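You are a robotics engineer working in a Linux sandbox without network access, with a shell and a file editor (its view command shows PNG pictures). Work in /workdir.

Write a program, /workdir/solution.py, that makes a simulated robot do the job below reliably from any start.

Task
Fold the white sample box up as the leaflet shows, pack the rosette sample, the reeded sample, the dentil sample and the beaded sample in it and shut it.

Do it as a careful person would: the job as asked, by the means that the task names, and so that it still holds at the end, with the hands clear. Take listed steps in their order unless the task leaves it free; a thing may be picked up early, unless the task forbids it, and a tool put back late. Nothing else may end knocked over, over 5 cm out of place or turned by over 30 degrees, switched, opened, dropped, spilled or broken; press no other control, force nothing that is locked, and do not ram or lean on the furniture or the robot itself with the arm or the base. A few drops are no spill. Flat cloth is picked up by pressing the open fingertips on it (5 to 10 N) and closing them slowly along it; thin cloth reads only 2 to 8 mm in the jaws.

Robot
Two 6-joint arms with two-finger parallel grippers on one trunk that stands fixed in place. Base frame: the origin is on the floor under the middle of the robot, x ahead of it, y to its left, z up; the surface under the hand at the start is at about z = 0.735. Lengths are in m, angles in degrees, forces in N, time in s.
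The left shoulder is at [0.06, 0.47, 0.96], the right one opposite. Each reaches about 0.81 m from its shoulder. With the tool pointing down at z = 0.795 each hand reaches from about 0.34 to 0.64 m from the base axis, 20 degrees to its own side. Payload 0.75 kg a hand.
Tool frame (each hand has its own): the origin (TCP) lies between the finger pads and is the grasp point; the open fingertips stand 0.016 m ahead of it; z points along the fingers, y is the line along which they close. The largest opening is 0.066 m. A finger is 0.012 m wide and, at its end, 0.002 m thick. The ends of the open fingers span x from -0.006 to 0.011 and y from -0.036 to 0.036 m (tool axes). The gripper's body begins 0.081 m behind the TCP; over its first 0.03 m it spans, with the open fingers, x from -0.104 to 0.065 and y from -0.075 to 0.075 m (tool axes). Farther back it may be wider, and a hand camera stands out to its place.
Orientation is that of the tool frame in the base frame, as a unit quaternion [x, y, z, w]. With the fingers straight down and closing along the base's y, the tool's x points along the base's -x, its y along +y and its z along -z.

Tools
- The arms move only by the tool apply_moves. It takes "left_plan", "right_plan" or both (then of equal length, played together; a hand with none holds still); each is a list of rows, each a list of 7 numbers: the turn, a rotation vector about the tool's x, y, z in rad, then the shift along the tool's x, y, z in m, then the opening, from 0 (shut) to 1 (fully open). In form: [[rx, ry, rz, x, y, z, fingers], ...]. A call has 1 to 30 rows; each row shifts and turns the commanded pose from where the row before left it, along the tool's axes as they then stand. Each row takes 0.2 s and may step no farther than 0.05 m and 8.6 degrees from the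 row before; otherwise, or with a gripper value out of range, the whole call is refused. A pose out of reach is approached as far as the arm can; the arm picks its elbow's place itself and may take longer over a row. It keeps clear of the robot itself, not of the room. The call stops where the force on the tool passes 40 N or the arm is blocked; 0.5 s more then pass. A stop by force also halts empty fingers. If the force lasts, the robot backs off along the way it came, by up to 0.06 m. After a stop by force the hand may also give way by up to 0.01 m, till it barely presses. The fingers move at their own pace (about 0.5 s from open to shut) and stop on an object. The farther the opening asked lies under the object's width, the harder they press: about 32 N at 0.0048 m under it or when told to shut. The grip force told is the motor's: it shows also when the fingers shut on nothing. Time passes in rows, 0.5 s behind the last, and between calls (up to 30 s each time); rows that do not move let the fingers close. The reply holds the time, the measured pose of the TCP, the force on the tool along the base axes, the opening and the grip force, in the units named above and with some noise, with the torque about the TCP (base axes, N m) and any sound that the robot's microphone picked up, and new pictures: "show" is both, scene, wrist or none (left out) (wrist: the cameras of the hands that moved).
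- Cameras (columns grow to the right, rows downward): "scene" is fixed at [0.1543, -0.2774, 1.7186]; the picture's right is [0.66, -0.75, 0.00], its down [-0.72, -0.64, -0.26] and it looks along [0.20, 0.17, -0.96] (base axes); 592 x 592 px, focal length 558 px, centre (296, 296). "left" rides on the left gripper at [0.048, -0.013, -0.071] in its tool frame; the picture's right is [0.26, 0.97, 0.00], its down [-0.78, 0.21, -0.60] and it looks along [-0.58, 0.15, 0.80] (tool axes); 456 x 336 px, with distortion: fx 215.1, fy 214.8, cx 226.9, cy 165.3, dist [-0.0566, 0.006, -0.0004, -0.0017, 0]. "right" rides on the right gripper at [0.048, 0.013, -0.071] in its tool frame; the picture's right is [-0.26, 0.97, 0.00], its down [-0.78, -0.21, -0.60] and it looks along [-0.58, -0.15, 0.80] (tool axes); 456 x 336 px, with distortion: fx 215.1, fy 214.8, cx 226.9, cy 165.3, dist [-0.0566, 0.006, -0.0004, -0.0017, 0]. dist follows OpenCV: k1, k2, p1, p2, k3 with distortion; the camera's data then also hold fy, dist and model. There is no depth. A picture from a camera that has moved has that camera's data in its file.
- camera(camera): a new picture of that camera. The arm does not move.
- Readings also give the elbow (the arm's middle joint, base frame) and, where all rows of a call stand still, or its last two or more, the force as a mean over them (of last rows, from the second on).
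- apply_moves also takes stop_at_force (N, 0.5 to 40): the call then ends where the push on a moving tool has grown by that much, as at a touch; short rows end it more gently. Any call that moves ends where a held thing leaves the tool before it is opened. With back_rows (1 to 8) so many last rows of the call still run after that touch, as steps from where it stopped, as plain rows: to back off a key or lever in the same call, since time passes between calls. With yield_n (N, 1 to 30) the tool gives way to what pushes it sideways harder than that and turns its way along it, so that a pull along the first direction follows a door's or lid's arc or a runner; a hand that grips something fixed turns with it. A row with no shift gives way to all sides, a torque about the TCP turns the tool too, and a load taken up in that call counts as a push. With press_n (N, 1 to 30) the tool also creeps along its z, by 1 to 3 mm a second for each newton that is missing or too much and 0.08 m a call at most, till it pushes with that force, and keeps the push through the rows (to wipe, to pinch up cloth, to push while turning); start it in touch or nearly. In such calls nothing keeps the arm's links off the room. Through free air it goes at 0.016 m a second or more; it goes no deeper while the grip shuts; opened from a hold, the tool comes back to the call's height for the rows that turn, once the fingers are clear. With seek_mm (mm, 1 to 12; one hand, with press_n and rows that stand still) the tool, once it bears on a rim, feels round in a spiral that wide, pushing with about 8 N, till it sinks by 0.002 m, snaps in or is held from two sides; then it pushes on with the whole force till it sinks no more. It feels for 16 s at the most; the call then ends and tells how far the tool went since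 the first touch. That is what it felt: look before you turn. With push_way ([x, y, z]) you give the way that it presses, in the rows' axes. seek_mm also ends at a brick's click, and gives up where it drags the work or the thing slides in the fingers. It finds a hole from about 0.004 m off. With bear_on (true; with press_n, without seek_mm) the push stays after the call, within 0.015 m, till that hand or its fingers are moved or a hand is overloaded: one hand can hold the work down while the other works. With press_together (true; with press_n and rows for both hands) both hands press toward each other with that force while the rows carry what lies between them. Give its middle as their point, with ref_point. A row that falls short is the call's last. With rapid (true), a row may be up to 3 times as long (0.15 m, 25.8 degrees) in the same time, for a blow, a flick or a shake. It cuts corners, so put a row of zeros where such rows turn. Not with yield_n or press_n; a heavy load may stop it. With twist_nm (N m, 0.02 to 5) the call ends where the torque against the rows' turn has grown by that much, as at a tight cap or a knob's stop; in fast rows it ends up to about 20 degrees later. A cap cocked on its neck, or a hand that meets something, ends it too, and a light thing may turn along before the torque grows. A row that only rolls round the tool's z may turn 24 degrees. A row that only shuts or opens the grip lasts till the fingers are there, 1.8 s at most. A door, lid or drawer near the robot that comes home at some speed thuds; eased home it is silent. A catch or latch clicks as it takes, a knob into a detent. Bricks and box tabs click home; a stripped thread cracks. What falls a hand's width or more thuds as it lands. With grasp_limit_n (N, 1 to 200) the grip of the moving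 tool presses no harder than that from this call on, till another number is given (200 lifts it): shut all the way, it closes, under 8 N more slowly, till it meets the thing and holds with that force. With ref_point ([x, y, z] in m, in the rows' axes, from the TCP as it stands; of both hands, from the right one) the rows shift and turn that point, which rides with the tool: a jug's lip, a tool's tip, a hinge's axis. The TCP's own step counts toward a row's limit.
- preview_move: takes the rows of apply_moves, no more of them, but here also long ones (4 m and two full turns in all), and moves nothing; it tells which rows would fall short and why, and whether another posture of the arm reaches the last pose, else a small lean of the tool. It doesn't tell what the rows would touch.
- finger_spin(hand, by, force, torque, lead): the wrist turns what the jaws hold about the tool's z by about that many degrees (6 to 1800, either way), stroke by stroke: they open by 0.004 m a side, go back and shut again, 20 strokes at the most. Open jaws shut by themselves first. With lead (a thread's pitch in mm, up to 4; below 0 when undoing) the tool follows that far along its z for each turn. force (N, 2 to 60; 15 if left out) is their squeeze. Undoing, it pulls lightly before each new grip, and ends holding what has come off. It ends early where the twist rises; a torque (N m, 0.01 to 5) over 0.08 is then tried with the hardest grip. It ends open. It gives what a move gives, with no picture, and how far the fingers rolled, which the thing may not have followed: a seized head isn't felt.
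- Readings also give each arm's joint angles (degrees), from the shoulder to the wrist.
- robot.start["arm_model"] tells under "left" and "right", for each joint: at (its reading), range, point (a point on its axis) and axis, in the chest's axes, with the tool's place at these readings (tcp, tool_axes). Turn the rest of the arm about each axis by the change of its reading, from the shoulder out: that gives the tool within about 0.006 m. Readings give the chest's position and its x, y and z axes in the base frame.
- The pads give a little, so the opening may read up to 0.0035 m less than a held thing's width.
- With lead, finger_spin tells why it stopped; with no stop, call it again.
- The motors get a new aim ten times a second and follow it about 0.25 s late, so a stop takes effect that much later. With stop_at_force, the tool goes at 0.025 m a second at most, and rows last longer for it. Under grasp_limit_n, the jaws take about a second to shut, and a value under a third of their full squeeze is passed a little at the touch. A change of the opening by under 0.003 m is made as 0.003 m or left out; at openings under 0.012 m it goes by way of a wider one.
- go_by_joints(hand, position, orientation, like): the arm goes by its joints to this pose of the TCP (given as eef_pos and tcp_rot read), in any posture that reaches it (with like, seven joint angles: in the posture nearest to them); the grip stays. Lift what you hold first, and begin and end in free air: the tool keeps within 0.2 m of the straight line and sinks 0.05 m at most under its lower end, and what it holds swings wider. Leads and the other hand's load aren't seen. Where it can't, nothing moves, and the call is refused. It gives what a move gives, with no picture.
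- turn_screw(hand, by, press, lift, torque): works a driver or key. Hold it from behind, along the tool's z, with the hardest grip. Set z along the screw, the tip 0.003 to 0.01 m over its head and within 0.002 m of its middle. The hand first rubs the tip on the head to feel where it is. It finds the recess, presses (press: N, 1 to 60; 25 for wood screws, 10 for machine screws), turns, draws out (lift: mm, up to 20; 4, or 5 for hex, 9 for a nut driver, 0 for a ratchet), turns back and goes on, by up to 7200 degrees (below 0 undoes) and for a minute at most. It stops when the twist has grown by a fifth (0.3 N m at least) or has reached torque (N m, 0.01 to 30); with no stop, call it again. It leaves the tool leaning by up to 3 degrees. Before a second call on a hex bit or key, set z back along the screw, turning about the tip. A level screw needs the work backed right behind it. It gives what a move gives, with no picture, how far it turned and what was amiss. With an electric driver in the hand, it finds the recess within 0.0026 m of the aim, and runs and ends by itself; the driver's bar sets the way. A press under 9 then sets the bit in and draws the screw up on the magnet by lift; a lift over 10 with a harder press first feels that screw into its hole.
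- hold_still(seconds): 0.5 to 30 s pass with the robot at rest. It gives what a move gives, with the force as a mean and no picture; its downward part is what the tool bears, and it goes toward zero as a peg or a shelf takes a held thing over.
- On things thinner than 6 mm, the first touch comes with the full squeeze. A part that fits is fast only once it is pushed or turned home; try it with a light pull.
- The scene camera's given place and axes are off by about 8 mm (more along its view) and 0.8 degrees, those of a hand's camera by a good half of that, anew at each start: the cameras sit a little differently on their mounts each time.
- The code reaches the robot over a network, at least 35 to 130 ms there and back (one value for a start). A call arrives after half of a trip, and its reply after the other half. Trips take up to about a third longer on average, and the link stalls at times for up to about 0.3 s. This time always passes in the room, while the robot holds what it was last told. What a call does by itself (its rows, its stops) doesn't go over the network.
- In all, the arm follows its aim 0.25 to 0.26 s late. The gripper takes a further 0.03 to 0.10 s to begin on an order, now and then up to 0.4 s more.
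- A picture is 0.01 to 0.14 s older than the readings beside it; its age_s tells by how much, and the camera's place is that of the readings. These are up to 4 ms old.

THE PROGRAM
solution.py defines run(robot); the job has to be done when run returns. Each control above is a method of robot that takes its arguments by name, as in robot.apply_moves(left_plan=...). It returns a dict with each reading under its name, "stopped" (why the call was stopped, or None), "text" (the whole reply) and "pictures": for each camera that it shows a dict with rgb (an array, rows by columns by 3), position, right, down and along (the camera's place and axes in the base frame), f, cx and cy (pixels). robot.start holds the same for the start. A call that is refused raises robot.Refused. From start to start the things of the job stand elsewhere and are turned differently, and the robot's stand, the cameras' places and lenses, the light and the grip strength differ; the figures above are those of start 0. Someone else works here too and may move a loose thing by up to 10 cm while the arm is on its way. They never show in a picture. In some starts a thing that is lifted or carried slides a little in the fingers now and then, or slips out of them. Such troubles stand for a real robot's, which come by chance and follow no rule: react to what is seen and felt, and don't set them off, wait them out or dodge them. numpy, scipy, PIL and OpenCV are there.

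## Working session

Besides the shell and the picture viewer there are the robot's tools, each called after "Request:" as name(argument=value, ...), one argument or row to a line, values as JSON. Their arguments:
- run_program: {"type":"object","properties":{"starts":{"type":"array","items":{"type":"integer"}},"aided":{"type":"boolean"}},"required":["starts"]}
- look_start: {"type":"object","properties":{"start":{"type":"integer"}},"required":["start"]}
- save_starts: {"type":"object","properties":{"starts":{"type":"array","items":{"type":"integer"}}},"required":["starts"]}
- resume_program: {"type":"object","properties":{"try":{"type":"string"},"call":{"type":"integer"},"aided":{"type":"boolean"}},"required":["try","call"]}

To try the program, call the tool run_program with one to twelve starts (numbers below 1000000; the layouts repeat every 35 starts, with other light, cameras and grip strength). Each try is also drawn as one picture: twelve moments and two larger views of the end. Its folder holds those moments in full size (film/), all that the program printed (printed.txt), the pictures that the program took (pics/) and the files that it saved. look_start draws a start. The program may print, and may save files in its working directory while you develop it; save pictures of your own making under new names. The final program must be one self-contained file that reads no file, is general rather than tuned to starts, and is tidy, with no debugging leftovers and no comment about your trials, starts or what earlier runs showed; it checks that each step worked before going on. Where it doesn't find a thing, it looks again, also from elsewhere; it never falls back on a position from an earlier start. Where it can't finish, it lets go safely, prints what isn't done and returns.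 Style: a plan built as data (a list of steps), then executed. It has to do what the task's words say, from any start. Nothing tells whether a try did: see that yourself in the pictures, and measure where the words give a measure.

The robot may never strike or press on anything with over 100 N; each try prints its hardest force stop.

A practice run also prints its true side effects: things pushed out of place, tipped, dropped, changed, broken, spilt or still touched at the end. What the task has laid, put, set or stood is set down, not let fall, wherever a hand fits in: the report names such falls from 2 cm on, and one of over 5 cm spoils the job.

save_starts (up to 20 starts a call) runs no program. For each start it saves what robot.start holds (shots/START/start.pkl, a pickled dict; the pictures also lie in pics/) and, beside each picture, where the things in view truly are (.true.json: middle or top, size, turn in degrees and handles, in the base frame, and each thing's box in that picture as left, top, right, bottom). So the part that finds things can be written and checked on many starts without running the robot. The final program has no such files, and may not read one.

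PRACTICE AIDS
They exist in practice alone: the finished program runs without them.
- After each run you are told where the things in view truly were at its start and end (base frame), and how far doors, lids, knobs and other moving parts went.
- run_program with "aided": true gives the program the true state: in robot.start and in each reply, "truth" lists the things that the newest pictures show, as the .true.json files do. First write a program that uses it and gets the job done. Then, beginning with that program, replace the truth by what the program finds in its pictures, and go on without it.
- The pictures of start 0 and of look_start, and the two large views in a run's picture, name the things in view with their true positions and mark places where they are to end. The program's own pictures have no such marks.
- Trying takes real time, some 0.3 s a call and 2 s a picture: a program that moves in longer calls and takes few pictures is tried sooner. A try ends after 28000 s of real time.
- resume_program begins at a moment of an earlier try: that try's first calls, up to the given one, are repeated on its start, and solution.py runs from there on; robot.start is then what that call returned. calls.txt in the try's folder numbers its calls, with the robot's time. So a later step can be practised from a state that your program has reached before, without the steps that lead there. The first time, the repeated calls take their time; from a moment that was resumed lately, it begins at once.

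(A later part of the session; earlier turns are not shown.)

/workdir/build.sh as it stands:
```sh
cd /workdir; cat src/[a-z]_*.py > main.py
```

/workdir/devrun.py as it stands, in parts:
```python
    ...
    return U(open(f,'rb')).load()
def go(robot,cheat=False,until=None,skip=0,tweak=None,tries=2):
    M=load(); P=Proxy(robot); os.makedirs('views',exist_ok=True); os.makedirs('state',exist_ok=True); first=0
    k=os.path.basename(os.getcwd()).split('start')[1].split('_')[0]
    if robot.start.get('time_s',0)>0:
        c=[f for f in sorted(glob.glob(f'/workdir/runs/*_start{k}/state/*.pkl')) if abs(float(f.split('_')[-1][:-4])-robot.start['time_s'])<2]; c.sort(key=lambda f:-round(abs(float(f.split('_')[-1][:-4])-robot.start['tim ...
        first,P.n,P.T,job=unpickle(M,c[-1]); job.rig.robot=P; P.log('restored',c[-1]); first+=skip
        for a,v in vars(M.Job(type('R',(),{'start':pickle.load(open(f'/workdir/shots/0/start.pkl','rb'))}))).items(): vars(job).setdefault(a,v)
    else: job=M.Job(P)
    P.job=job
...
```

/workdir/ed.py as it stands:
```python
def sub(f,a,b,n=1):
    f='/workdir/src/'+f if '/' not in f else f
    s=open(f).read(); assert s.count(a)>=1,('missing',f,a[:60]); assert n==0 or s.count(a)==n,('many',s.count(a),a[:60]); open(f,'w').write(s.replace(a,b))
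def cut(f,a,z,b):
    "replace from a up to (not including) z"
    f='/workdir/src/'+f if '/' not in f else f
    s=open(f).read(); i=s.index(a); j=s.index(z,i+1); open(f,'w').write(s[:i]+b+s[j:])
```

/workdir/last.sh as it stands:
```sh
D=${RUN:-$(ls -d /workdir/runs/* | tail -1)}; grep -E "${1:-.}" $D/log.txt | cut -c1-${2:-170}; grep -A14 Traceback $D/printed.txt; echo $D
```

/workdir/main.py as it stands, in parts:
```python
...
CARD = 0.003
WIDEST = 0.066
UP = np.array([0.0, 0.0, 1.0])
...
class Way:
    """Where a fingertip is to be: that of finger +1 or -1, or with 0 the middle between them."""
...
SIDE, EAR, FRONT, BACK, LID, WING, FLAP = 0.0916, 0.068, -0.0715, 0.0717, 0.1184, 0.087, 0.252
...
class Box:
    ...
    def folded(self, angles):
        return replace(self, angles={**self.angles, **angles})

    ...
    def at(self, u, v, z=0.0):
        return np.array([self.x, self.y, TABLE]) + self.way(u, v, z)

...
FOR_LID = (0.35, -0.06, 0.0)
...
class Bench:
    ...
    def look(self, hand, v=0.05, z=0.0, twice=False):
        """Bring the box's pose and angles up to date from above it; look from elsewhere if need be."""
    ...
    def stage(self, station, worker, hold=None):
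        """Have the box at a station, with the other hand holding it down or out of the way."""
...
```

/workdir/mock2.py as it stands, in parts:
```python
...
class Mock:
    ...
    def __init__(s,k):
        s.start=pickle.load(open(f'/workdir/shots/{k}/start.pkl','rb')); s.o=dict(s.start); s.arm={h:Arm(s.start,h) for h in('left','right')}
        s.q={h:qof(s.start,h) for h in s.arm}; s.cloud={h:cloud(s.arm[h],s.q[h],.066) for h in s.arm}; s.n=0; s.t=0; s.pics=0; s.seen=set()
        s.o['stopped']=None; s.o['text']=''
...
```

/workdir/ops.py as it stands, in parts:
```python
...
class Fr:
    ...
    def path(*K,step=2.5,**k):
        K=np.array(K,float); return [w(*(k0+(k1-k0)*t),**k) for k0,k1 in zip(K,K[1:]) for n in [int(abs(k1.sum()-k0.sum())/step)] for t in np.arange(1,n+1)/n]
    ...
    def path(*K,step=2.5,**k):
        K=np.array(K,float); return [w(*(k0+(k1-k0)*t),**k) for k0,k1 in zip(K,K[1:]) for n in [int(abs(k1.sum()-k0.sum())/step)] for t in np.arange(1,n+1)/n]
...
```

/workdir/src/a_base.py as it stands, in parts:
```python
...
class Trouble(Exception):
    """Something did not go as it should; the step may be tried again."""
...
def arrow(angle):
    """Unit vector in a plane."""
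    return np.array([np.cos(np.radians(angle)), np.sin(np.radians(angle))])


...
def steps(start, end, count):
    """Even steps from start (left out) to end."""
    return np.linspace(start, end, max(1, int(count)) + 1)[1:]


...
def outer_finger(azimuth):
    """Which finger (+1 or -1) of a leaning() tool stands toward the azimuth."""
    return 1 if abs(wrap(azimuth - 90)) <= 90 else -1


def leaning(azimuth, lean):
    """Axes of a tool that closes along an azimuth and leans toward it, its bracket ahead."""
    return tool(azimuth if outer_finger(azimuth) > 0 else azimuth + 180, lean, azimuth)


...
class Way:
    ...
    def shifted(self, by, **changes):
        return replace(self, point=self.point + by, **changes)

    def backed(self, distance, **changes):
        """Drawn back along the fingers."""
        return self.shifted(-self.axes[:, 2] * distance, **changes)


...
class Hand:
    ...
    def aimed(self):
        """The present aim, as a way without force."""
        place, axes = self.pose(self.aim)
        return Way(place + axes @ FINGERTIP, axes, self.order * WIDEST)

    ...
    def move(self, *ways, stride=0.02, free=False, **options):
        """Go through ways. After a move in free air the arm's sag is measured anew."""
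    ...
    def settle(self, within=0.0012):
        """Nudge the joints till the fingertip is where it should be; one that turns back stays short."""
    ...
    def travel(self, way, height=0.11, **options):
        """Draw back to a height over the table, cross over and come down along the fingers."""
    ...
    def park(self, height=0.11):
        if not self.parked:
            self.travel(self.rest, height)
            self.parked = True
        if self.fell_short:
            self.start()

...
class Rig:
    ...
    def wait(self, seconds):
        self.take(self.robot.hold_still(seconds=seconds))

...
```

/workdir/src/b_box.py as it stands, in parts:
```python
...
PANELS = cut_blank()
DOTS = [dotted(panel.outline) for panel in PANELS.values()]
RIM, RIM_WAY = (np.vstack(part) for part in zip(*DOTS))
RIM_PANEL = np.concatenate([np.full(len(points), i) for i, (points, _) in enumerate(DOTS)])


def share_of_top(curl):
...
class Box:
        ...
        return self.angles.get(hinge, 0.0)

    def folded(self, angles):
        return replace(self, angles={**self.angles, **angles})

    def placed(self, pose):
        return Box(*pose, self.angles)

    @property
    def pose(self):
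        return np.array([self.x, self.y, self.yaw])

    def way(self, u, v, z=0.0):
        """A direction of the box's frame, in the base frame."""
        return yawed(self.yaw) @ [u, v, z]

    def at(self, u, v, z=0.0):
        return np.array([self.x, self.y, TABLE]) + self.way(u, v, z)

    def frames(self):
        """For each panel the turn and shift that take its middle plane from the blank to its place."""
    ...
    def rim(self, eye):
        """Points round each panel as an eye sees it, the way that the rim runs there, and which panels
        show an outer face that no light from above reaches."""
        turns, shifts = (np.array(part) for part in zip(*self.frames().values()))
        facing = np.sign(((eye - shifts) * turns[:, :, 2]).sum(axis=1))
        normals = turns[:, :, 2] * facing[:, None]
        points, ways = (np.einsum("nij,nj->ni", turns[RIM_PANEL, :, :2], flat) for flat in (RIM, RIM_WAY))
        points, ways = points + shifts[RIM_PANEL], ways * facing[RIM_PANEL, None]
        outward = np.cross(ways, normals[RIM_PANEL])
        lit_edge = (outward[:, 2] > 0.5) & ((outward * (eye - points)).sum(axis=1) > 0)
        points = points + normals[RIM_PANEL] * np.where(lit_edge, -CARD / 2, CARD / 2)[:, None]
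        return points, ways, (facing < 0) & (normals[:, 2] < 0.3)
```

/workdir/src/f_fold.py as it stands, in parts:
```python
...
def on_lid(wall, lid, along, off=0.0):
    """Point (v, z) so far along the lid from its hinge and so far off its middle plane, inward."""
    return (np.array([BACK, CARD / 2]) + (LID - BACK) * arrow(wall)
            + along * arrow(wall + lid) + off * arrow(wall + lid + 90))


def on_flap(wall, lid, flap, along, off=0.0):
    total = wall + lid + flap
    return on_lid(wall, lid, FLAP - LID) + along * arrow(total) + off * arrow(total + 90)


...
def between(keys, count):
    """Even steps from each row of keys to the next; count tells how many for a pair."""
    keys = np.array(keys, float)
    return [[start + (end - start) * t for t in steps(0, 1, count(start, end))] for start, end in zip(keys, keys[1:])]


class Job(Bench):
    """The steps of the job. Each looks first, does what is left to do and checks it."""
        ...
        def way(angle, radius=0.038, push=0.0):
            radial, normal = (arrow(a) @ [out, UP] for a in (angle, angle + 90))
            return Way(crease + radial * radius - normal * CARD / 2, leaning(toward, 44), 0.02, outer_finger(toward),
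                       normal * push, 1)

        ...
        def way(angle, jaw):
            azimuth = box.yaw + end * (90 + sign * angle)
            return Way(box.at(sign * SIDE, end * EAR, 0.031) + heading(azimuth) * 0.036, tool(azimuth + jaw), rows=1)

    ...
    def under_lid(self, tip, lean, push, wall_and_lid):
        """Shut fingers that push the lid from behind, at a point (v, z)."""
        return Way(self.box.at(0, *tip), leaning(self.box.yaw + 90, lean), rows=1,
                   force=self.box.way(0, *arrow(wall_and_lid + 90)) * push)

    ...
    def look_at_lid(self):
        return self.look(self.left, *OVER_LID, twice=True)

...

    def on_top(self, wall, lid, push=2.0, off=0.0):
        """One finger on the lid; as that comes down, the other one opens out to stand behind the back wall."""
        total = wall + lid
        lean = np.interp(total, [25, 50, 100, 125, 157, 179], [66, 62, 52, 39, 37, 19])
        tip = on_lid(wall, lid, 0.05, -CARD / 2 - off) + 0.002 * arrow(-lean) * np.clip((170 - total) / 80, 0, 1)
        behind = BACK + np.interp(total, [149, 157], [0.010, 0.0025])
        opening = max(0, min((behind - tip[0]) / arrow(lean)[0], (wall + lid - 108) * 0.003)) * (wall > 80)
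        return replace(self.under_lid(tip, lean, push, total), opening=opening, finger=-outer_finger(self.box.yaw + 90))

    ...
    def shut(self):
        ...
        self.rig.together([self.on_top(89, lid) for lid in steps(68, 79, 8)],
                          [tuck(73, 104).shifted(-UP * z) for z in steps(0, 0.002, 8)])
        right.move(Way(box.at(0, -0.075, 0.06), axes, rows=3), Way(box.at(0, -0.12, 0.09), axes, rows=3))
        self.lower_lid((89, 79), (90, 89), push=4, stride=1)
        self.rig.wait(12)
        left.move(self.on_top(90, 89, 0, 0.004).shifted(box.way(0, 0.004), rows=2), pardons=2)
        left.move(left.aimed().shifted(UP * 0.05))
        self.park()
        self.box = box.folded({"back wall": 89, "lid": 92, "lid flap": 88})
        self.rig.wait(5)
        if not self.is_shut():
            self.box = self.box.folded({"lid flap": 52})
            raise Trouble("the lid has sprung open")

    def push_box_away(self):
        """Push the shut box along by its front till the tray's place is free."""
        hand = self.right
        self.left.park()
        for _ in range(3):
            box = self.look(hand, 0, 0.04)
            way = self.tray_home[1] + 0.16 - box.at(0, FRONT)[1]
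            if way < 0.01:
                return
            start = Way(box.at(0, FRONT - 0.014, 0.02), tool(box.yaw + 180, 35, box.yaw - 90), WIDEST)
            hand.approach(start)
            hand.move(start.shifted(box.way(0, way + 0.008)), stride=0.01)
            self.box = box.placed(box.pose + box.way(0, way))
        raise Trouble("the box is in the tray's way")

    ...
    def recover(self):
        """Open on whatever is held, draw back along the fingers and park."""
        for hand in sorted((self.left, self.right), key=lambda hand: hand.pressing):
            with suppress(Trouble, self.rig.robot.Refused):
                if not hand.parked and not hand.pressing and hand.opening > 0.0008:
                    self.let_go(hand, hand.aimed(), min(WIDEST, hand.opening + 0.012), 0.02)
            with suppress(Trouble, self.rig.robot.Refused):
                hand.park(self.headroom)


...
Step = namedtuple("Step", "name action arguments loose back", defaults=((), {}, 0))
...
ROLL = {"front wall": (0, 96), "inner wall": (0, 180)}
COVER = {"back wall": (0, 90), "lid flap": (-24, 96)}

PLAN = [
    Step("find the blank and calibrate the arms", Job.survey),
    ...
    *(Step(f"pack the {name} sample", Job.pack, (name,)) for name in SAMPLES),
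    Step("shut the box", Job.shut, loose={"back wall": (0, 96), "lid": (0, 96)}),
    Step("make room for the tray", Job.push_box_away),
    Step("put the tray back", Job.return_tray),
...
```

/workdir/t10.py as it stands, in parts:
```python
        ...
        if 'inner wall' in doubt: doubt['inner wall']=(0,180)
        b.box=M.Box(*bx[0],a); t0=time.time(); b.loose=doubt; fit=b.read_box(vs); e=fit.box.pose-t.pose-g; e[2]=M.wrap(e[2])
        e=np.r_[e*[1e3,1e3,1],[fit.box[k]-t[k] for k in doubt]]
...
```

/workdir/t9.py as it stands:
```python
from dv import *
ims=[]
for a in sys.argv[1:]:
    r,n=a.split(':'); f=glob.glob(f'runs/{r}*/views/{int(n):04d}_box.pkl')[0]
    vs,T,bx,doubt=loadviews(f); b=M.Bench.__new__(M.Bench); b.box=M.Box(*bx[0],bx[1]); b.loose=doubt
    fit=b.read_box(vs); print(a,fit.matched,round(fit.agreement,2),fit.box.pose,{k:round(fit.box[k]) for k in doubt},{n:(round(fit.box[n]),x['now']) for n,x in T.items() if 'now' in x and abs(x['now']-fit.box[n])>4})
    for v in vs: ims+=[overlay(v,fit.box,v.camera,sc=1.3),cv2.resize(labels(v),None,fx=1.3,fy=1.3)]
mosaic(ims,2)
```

```bash
cd /workdir; cat > /tmp/e.py <<'E'
import sys; sys.path.insert(0,'/workdir')
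from ed import *
f='f_fold.py'
cut(f,"    def on_top(self","    def push_box_away",'''    def behind_lid(self, wall, lid, off=0.0):
        """One finger on the lid; as that comes down, the other one opens out to stand behind the back wall."""
        total = wall + lid
        lean = np.interp(total, [25, 50, 100, 125, 150], [66, 62, 52, 39, 38])
        tip = on_lid(wall, lid, 0.05, -CARD / 2 - off) + 0.002 * arrow(-lean) * np.clip((170 - total) / 80, 0, 1)
        behind = on_lid(wall, lid, 0)[0] + np.interp(total, [145, 151], [0.010, 0.002])
        opening = max(0, min((behind - tip[0]) / arrow(lean)[0], (total - 108) * 0.003))
        return replace(self.under_lid(tip, lean, 2, total), opening=opening, finger=-outer_finger(self.box.yaw + 90))

    def lower_lid(self):
        """Push the back wall upright by the lid, and the lid two thirds down."""
        hand, wall, lid = self.left, self.box["back wall"] - 3, self.box["lid"]

        def scoop(wall, lid, lean):
            tip = on_lid(wall, lid, 0.135, -0.0035) - 0.02 * arrow(max(wall + lid, 108 - lean))
            return self.under_lid(tip, lean, 1.5, wall + lid)

        low = wall + lid < 55
        first = replace(scoop(wall, lid, 60) if low else self.behind_lid(wall, lid, 0.006), force=np.zeros(3), rows=0)
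        hand.travel(first.shifted(self.box.way(0, 0.06)), self.headroom, grasp_limit_n=200)
        hand.move(first, stride=0.012, free=True)
        hand.settle(0.002)
        if low:
            keys = between([(wall, lid, 60), (55, lid + 3, 62)], lambda start, end: (end - start)[0] / 2)[0]
            hand.move(*(scoop(*key) for key in keys), replace(self.behind_lid(55, lid + 3), rows=6))
            wall, lid = 55, lid + 3
        upright = lid + (89 - wall) * 0.3
        keys = [(wall, lid), ((wall + 89) / 2, lid + 2), (89, upright), (89, max(62, upright + 2))]
        for part in between(keys, lambda start, end: (end - start).sum() / 2.5):
            hand.move(*(self.behind_lid(*key) for key in part), pardons=2)

    def tuck_flap(self):
        """One finger keeps the lid's edge down while the other one folds the flap and leads it into the box."""
        hand, box = self.right, self.box
        toward, span = box.yaw - 90, 0.036

        def astride(lid, flap):
            tip = on_flap(90, lid, flap, 0.024, -CARD / 2)
            depth = (tip - on_lid(90, lid, 0, -CARD / 2)) @ arrow(180 + lid)
            return Way(box.at(0, *tip), leaning(toward, np.degrees(np.arcsin(depth / span)) + lid - 90), span,
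                       outer_finger(toward), box.way(0, *arrow(lid - 90)) * np.interp(flap, [55, 90], [0, 3]), 1)

        def on_edge(lid, push):
            return Way(box.at(0, *on_lid(90, lid, 0.105, -CARD / 2)), leaning(toward, 12), 0.056,
                       -outer_finger(toward), -UP * push, 1)

        over = astride(67, 42).shifted(box.way(0, *arrow(67)) * 0.036, rows=0)
        hand.move(hand.aimed().backed(0.04), over.shifted(box.way(0, -0.05)), over, free=True)
        hand.settle(0.0015)
        hand.move(replace(astride(67, 42), rows=8))
        hand.settle(0.0015)
        for part in between([(67, 42), (68, 103), (78, 100)], lambda start, end: 14):
            hand.move(*(astride(*key) for key in part), pardons=2)
        hand.move(replace(on_edge(79, 1), rows=6), pardons=2)
        hand.move(*(on_edge(lid, 2) for lid in steps(79, 90, 12)))
        hand.settle(0.001)
        self.rig.wait(12)
        hand.move(replace(on_edge(90, 0).backed(0.04), rows=4))

    def shut(self):
        """The right hand keeps the box from sliding while the left one lowers the lid; then they swap parts."""
        left, right = self.left, self.right
        self.stage(FOR_LID, left)
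        box = self.look_at_lid()
        left.park(self.headroom)
        stop = Way(box.at(0, FRONT - 0.004, 0.035), leaning(box.yaw - 90, 45))
        right.travel(stop.backed(0.01))
        right.settle(0.002)
        right.move(replace(stop, rows=3))
        self.lower_lid()
        self.tuck_flap()
        right.park()
        left.move(left.aimed().backed(0.04), pardons=2)
        self.park()
        self.box = box.folded({"back wall": 89, "lid": 92})
        self.check_shut()

    def check_shut(self):
        self.rig.wait(5)
        box = self.look(self.right, 0.02, 0.05, twice=True)
        if box["back wall"] < 80 or box["back wall"] + box["lid"] < 172:
            raise Trouble("the lid has sprung open")

''')
sub(f,'''        self.box = box.folded({"back wall": 89, "lid": 92})
''','''        self.box = box.folded({"back wall": 89, "lid": 92, "lid flap": 88})
''')
sub(f,'''            raise Trouble("the lid has sprung open")''','''            self.box = box.folded({"lid flap": 52})
            raise Trouble("the lid has sprung open")''')
sub(f,'''        for hand in sorted((self.left, self.right), key=lambda hand: hand.pressing):
            with suppress(Trouble, self.rig.robot.Refused):
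                if not hand.parked and not hand.pressing and hand.opening > 0.0008:''','''        for hand in sorted((self.left, self.right), key=lambda hand: hand.pressing):
            with suppress(Trouble, self.rig.robot.Refused):
                if not hand.parked and not hand.pressing and 0.0008 < hand.opening < WIDEST - 0.002:''')
E
python3 /tmp/e.py && sh build.sh && python3 mock2.py 6 | grep -v "{'leaflet': -\?[0-9]*} " | grep -A20 "shut"
```

```text
  shut the box ['left'] {'body-box': 2} ['shut:1552', 'lower_lid:1507']
  shut the box ['left'] {'body-box': 1} ['shut:1552', 'lower_lid:1512']
  shut the box ['left'] {'body-box': 5} ['shut:1555']
  shut the box ['left'] {'body-box': 5} ['park:936', 'park:380', 'travel:346']
  make room for the tray ['right'] {'body-box': 2} ['push_box_away:1578']
6 calls 432 pics 115 t 1160
```

```bash
cd /workdir; python3 - <<'E'
from ed import *
f='f_fold.py'
sub(f,"arrow(67)) * 0.036, rows=0)","arrow(67)) * 0.045, rows=0)")
sub(f,"hand.move(hand.aimed().backed(0.04), over.shifted(box.way(0, -0.05)), over, free=True)\n        hand.settle(0.0015)\n        hand.move(replace(astride(67, 42), rows=8))","hand.move(hand.aimed().backed(0.06), over.shifted(box.way(0, -0.08)), over, free=True)\n        hand.settle(0.002)\n        hand.move(replace(astride(67, 42), rows=10))")
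E
sh build.sh
```

```text
(no output)
```

Request:
resume_program(
  try="040_start6",
  call=736,
  aided=true,
)

```text
start 6: the program ran to its end; ended at 1695 s after 73 calls; force stops 0; side effects: none; picture: runs/044_start6/film.png
truly, at the start (base frame, m): white sample box middle [0.287, 0.162, 0.736], turned -77.0 degrees; rosette sample middle [0.429, -0.117, 0.748], turned 168.0 degrees; white sample box inside top [0.289, 0.163, 0.738], turned -77.0 degrees; reeded sample middle [0.341, -0.098, 0.748], turned 172.0 degrees; dentil sample middle [0.411, -0.199, 0.748], turned 163.0 degrees; beaded sample middle [0.324, -0.18, 0.748], turned 171.0 degrees; sample tray middle [0.376, -0.149, 0.741], turned 168.0 degrees; white sample box back wall middle [0.38, 0.183, 0.736], turned to -0.0 degrees (shut 90.0, open 0.0); white sample box right side middle [0.312, 0.05, 0.736], turned to 0.0 degrees (shut 90.0, open 0.0); white sample box right back ear middle [0.405, 0.071, 0.736], turned to 0.0 degrees (shut 90.0, open 0.0); white sample box front wall middle [0.194, 0.141, 0.736], turned to -0.0 degrees (shut 90.0, open 0.0); white sample box lid middle [0.468, 0.203, 0.736], turned to -0.0 degrees (shut 90.0, open 0.0); white sample box left side middle [0.262, 0.275, 0.736], turned to 0.0 degrees (shut 90.0, open 0.0); white sample box right front ear middle [0.217, 0.029, 0.736], turned to -0.0 degrees (shut 90.0, open 0.0); white sample box left back ear middle [0.354, 0.295, 0.736], turned to 0.0 degrees (shut 90.0, open 0.0); white sample box wall top middle [0.168, 0.136, 0.736], turned to -0.0 degrees (shut 90.0, open 0.0)
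truly, at the end (base frame, m): white sample box middle [0.359, 0.082, 0.736], turned -1.0 degrees; rosette sample middle [0.379, 0.052, 0.747], turned -163.0 degrees; reeded sample middle [0.356, 0.113, 0.747], turned -91.0 degrees; dentil sample middle [0.406, 0.11, 0.747], turned -90.0 degrees; beaded sample middle [0.312, 0.054, 0.747], turned -91.0 degrees; white sample box back wall middle [0.359, 0.155, 0.76], turned to 87.4 degrees (shut 90.0, open 0.0); white sample box left back ear middle [0.294, 0.152, 0.76], turned to 89.4 degrees (shut 90.0, open 0.0); white sample box right back ear middle [0.425, 0.15, 0.76], turned to 89.4 degrees (shut 90.0, open 0.0); sample tray middle [0.381, -0.154, 0.741], turned 167.0 degrees; white sample box lid middle [0.359, 0.09, 0.781], turned to 94.6 degrees (shut 90.0, open 0.0); white sample box left lid wing middle [0.271, 0.088, 0.763], turned to 88.8 degrees (shut 90.0, open 0.0); white sample box left side middle [0.267, 0.083, 0.76], turned to 89.7 degrees (shut 90.0, open 0.0); white sample box right lid wing middle [0.446, 0.086, 0.763], turned to 89.0 degrees (shut 90.0, open 0.0); white sample box right side middle [0.45, 0.081, 0.76], turned to 89.6 degrees (shut 90.0, open 0.0); white sample box wall top middle [0.358, 0.014, 0.784], turned to 77.9 degrees (shut 90.0, open 0.0); white sample box lid flap middle [0.358, 0.022, 0.76], turned to 85.1 degrees (shut 90.0, open 0.0)
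truly, parts that move: white sample box back wall turns from 90 (shut) to 0 (open) degrees: -0 at the start, -0 to 90.5 on the way, 87.4 at the end; white sample box right side turns from 90 (shut) to 0 (open) degrees: 0 at the start, 0 to 89.6 on the way, 89.6 at the end; white sample box right back ear turns from 90 (shut) to 0 (open) degrees: 0 at the start, 0 to 90 on the way, 89.4 at the end; white sample box front wall turns from 90 (shut) to 0 (open) degrees: -0 at the start, -0 to 89.5 on the way, 89.5 at the end; white sample box lid turns from 90 (shut) to 0 (open) degrees: -0 at the start, -0.2 to 94.6 on the way, 94.6 at the end; white sample box left side turns from 90 (shut) to 0 (open) degrees: 0 at the start, 0 to 89.8 on the way, 89.7 at the end; white sample box right front ear turns from 90 (shut) to 0 (open) degrees: -0 at the start, -0 to -0 on the way, -0 at the end; white sample box left back ear turns from 90 (shut) to 0 (open) degrees: 0 at the start, 0 to 90 on the way, 89.4 at the end
done
```

```bash
cd /workdir; sh last.sh . 400 | sed -E 's/ (ros|ree|den|bea)=[^ ]*//g' | grep -v "view_of\|picture:" | cut -c1-200 | tail -n +16
```

```text
756 shut>lower_lid:1512 L e[ 0.4 -0.9  1.4] F[-9 13  5] op0.0/26 | bw=90 rbe=90 l=10 lbe=90
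757 shut>lower_lid:1512 L e[ 1.1 -0.7  1.9] F[-8 13  6] op57.2/1 | l=58 wt=78 iw=101
758 shut>tuck_flap:1530 R e[ 0.2 -0.1  1.8] F[-10 -12  -2] op36.0/0 | l=60 @=0.356,-0.064,0
759 shut>tuck_flap:1532 R e[0.4 1.8 2.1] F[1 4 6] op36.0/0 | l=65
760 shut>tuck_flap>settle:328 R e[ 0.4  0.1 -1.1] F[-2 -1  3] op36.1/0 | l=67
761 shut>tuck_flap:1535 R e[-0.4  0.5 -0.5] F[ -9 -14   4] op36.5/2 | bw=89 l=70 lf=100
762 shut>tuck_flap:1535 R e[-0.5  3.   0.3] F[ 3 -1  6] op36.3/1 | l=79 lf=103
763 shut>tuck_flap:1536 R e[-0.6  1.  -0.2] F[ -9 -10   4] op56.5/1 | bw=86 rbe=89 l=83 lbe=89 lf=92 @=0.356,-0.069,-1
764 shut>tuck_flap:1537 R e[-1.1 -0.6 -3.2] F[2 3 7] op56.4/0 | bw=87 l=95 lf=85 rlw=89
765 shut>tuck_flap>settle:328 R e[-1.4 -0.5 -3.2] F[10 10 -3] op56.3/0 | 
766 shut>tuck_flap>settle:328 R e[-1.3 -0.8 -3.1] F[11 10 -6] op56.4/0 | 
767 shut>tuck_flap>settle:328 R e[-0.6 -1.6 -2.3] F[ 1  1 -8] op56.3/0 | 
768 shut>tuck_flap>settle:328 R e[-0.2 -1.2 -1.5] F[-2 -1 -7] op56.3/0 | 
769 shut>tuck_flap:1539 | 
770 shut>tuck_flap:1540 R e[ 1.  -0.3  1.1] F[ 6  7 -7] op56.3/0 | 
771 shut>park>travel:346 R e[1.2 1.2 0. ] F[11  7 -1] op66.0/0 | 
772 shut:1555 L e[ 0.5 -0.9  1.4] F[ 10 -12  -8] op57.0/0 | 
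773 park>park>travel:346 L e[ 2.3 -1.3  1.5] F[ 0 -1  7] op66.0/0 | 
774 shut>check_shut:1561 | 
  SEE 780 n422 a0.78 0.357,-0.067,-0.6 back wall=88 lid=95 err[ 6.2 -0.6  0.4  0.5  0.7] BAD
== 26 make room for the tray call 780 t1632 real176
  SEE 783 n287 a0.83 0.357,-0.068,-0.6  err[ 6.3 -1.1  0.4] BAD
  SEE 786 n450 a0.80 0.357,-0.068,-0.5  err[ 6.4 -1.2  0.5] BAD
787 push_box_away>approach>travel:346 R e[-2.   2.   1.2] F[-7 -7  5] op66.0/0 | 
788 push_box_away>approach:352 R e[-0.7  2.9  1.7] F[-7 -6  7] op66.0/0 | 
789 push_box_away>approach>settle:328 R e[-0.6  2.7  0.2] F[-1  1  5] op66.0/0 | 
790 push_box_away>approach>settle:328 R e[ 0.5  0.1 -1. ] F[ 9  8 -8] op66.0/0 | 
791 push_box_away:1578 R e[2.9 0.1 0.2] F[ -9 -12   4] op66.0/0 | @=0.359,0.082,-1
  SEE 794 n282 a0.94 0.347,0.084,-0.7  err[-6.6  0.1  0.3] BAD
== 27 put the tray back call 794 t1666 real223
  TRAY 797 [ 400.1 -492.9  -12.6] s1.00 [-1.9 -0.9]
798 drag>press>travel:346 R e[ 0.2  4.3 -3.3] F[3 0 6] op0.0/7 | 
799 move_tray>drag>press:359 R e[-1.1  5.8 -4.7] F[ 1 -1  6] op0.0/6 | 
800 drag>press>settle:328 R e[-1.9  2.4 -5.2] F[ 7  0 -4] op0.0/6 | 
801 drag>press>settle:328 R e[-1.2 -0.2 -2.7] F[10  0 -9] op0.0/7 | 
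802 drag>press>settle:328 R e[-0.8 -1.3  0.3] F[ 8  0 -9] op0.0/7 | 
803 move_tray>drag>press:361 R e[-1.1 -1.5 -0.5] F[ 3 -1 14] op0.0/6 | tray=0.403,-0.492,0.741,168
804 return_tray>move_tray>drag:1063 R e[ 4.4 -7.4 -0.2] F[ -9 -12   9] op0.0/7 | tray=0.381,-0.154,0.741,167
805 move_tray>drag>lift:372 R e[ 5.3 -2.7  7.1] F[-2 -1 -8] op0.0/7 | 
  TRAY 808 [ 376.3 -153.7  -12.9] s1.00 [-4.7  0.3]
809 park>park>travel:346 R e[ 0.5  0.5 -0. ] F[13  7  2] op66.0/0 | 
== end call 809 t1695 real263
/workdir/runs/044_start6
```

View /workdir/runs/044_start6/film.png

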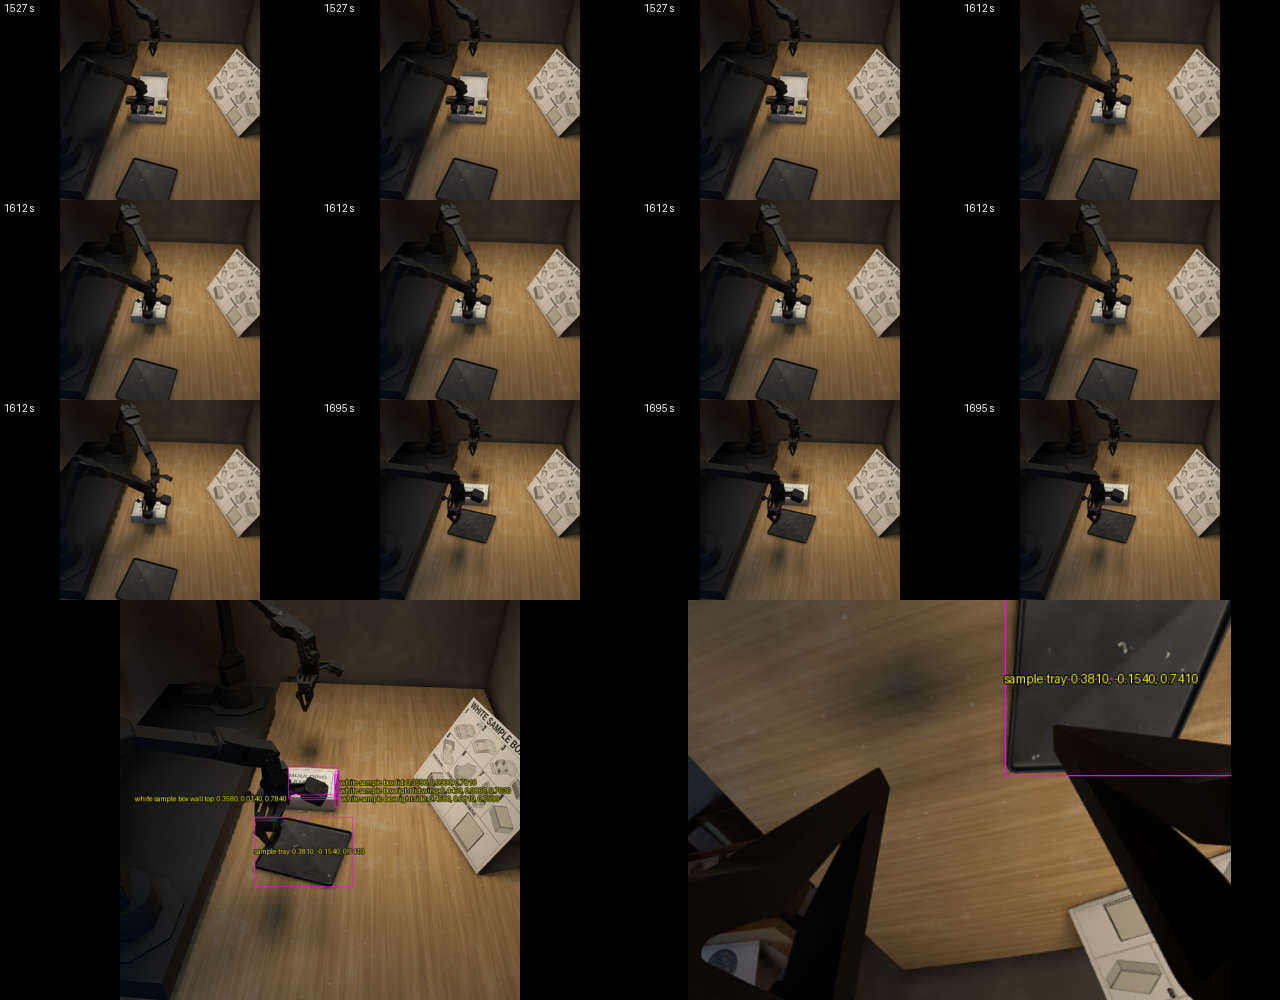

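```bash
cd /workdir; sed -i 's/b.loose=doubt$/b.loose=doubt; b.locked=set(M.LOCKED) if bx[1].get("inner wall")==180 and "front wall" not in doubt else set()/' t9.py; sed -i 's/b.loose=doubt; fit/b.loose=doubt; b.locked=set(M.LOCKED) if a.get("inner wall")==180 and "front wall" not in doubt else set(); fit/' t10.py; python3 t9.py 044:780 044:794
```

```text
044:780 422 0.78 [ 0.357 -0.067 -0.564] {'back wall': 88, 'lid': 95} {'wall top': (0, 77.9), 'right lid wing': (94, 89.0), 'inner wall': (180, 101.0)}
044:794 282 0.94 [ 0.347  0.084 -0.679] {} {'wall top': (0, 77.9), 'right lid wing': (94, 89.0), 'inner wall': (180, 101.0)}
```

View /tmp/t.png

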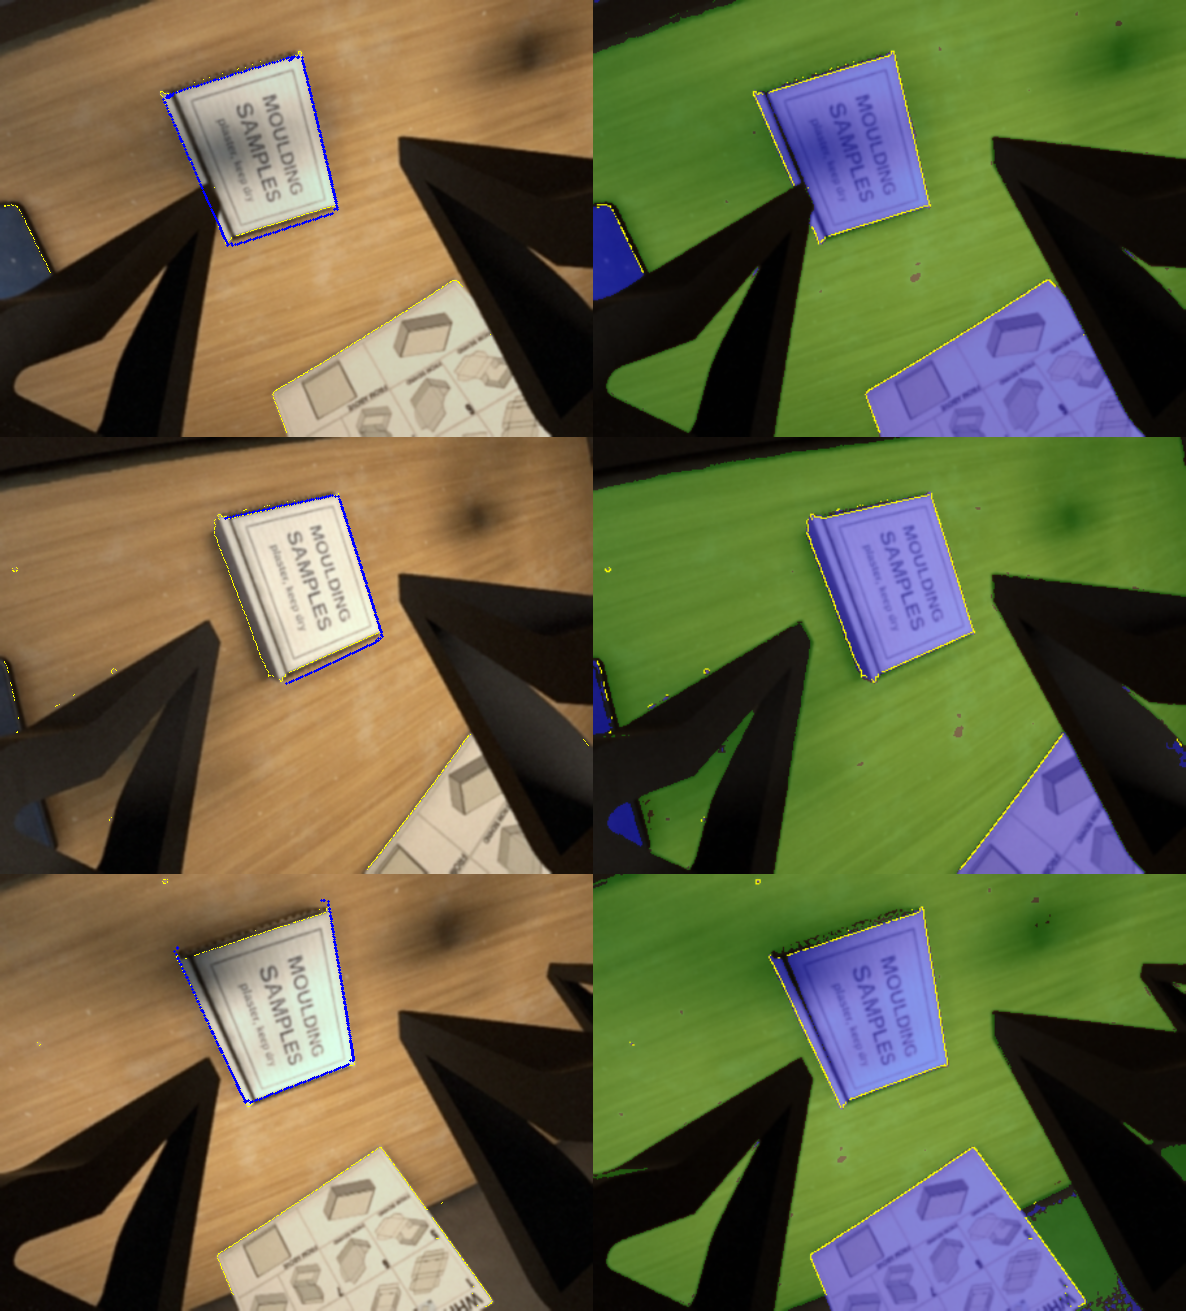

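```bash
cd /workdir; python3 - <<'E'
from ed import *
f='b_box.py'
sub(f,'''RIM_PANEL = np.concatenate([np.full(len(points), i) for i, (points, _) in enumerate(DOTS)])
''','''RIM_PANEL = np.concatenate([np.full(len(points), i) for i, (points, _) in enumerate(DOTS)])
SHADED_BY_LID = np.array([name == "base" or name.endswith(("side", "ear", "wing")) for name in PANELS])[RIM_PANEL]
''')
sub(f,'''        return points, ways, (facing < 0)''','''        if self["back wall"] + self["lid"] > 160:
            points[SHADED_BY_LID] = self.at(0, 0, 0.045)
        return points, ways, (facing < 0)''')
E
sh build.sh; python3 t10.py 043,044 0-9999 0
```

```text
043_start6 740 l 281 0.98 [ 1.9 -0.5 -0. ] [] 0.4
043_start6 746 l 543 1.0 [ 2.2 -0.7  0.1 -0.4  0.6] ['back wall', 'lid'] 4.2
043_start6 782 r 429 0.89 [ 2.9 -0.5  0.2 -0.9  1.2] ['back wall', 'lid'] 4.3
043_start6 788 l 165 0.99 [ 2.5 -1.   0.2] [] 0.4
043_start6 794 l 219 0.97 [ 2.4 -0.4  0.3 -3.1  4.3] ['back wall', 'lid'] 3.2
043_start6 826 r 428 0.88 [ 2.7 -0.5  0.3 -1.1  1.4] ['back wall', 'lid'] 3.7
044_start6 740 l 286 0.97 [ 2.  -0.7 -0. ] [] 0.2
044_start6 746 l 565 0.99 [ 2.2 -1.2  0.1 -0.2  0.2] ['back wall', 'lid'] 2.6
044_start6 780 r 539 0.99 [ 1.  -0.7  0.3  0.5 -0.6] ['back wall', 'lid'] 2.8
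044_start6 783 r 353 0.99 [ 1.1 -1.1  0.3] [] 0.3
044_start6 786 r 573 0.99 [ 1.1 -1.3  0.3] [] 0.6
044_start6 794 r 331 0.98 [-0.1  0.1  0.4] [] 0.3
```

```bash
cd /workdir; python3 - <<'E'
from ed import *
f='f_fold.py'
sub(f,'''on_edge(lid, 2) for lid in steps(79, 90, 12)))
        hand.settle(0.001)
''','''on_edge(lid, 1.5) for lid in steps(79, 89, 12)))
        hand.settle(0.002)
''')
sub(f,"on_edge(90, 0).backed","on_edge(89, 0).backed")
sub(f,'''        self.stage(FOR_LID, left)
        box = self.look_at_lid()
        left.park(self.headroom)
''','''        right.park(self.headroom)
        if self.look_at_lid().is_shut:
            return
        self.stage(FOR_LID, left)
        box = self.box
        left.park(self.headroom)
''')
sub(f,'''        if box["back wall"] < 80 or box["back wall"] + box["lid"] < 172:''','''        if not box.is_shut:''')
sub('b_box.py','''    def way(self, u, v, z=0.0):''','''    @property
    def is_shut(self):
        return self["back wall"] > 80 and self["back wall"] + self["lid"] > 172

    def way(self, u, v, z=0.0):''')
sub(f,'''            if way < 0.01:
                return
''','''            if way < 0.01:
                return self.check_shut()
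''')
sub(f,'''Job.shut, loose={"back wall": (0, 96), "lid": (0, 96)}),
    Step("make room for the tray", Job.push_box_away),''','''Job.shut, loose=SHUT),
    Step("make room for the tray", Job.push_box_away, loose=SHUT, back=1),''')
sub(f,'''COVER = {"back wall": (0, 90), "lid flap": (-24, 96)}
''','''COVER = {"back wall": (0, 90), "lid flap": (-24, 96)}
SHUT = {"back wall": (0, 96), "lid": (0, 96)}
''')
sub('./devrun.py',"tries=2)","tries=3)")
E
sh build.sh; python3 mock2.py 6 | grep -v "{'leaflet': -\?[0-9]*} " | grep "TROUBLE\|calls"
```

```text
6 calls 435 pics 117 t 1169
```

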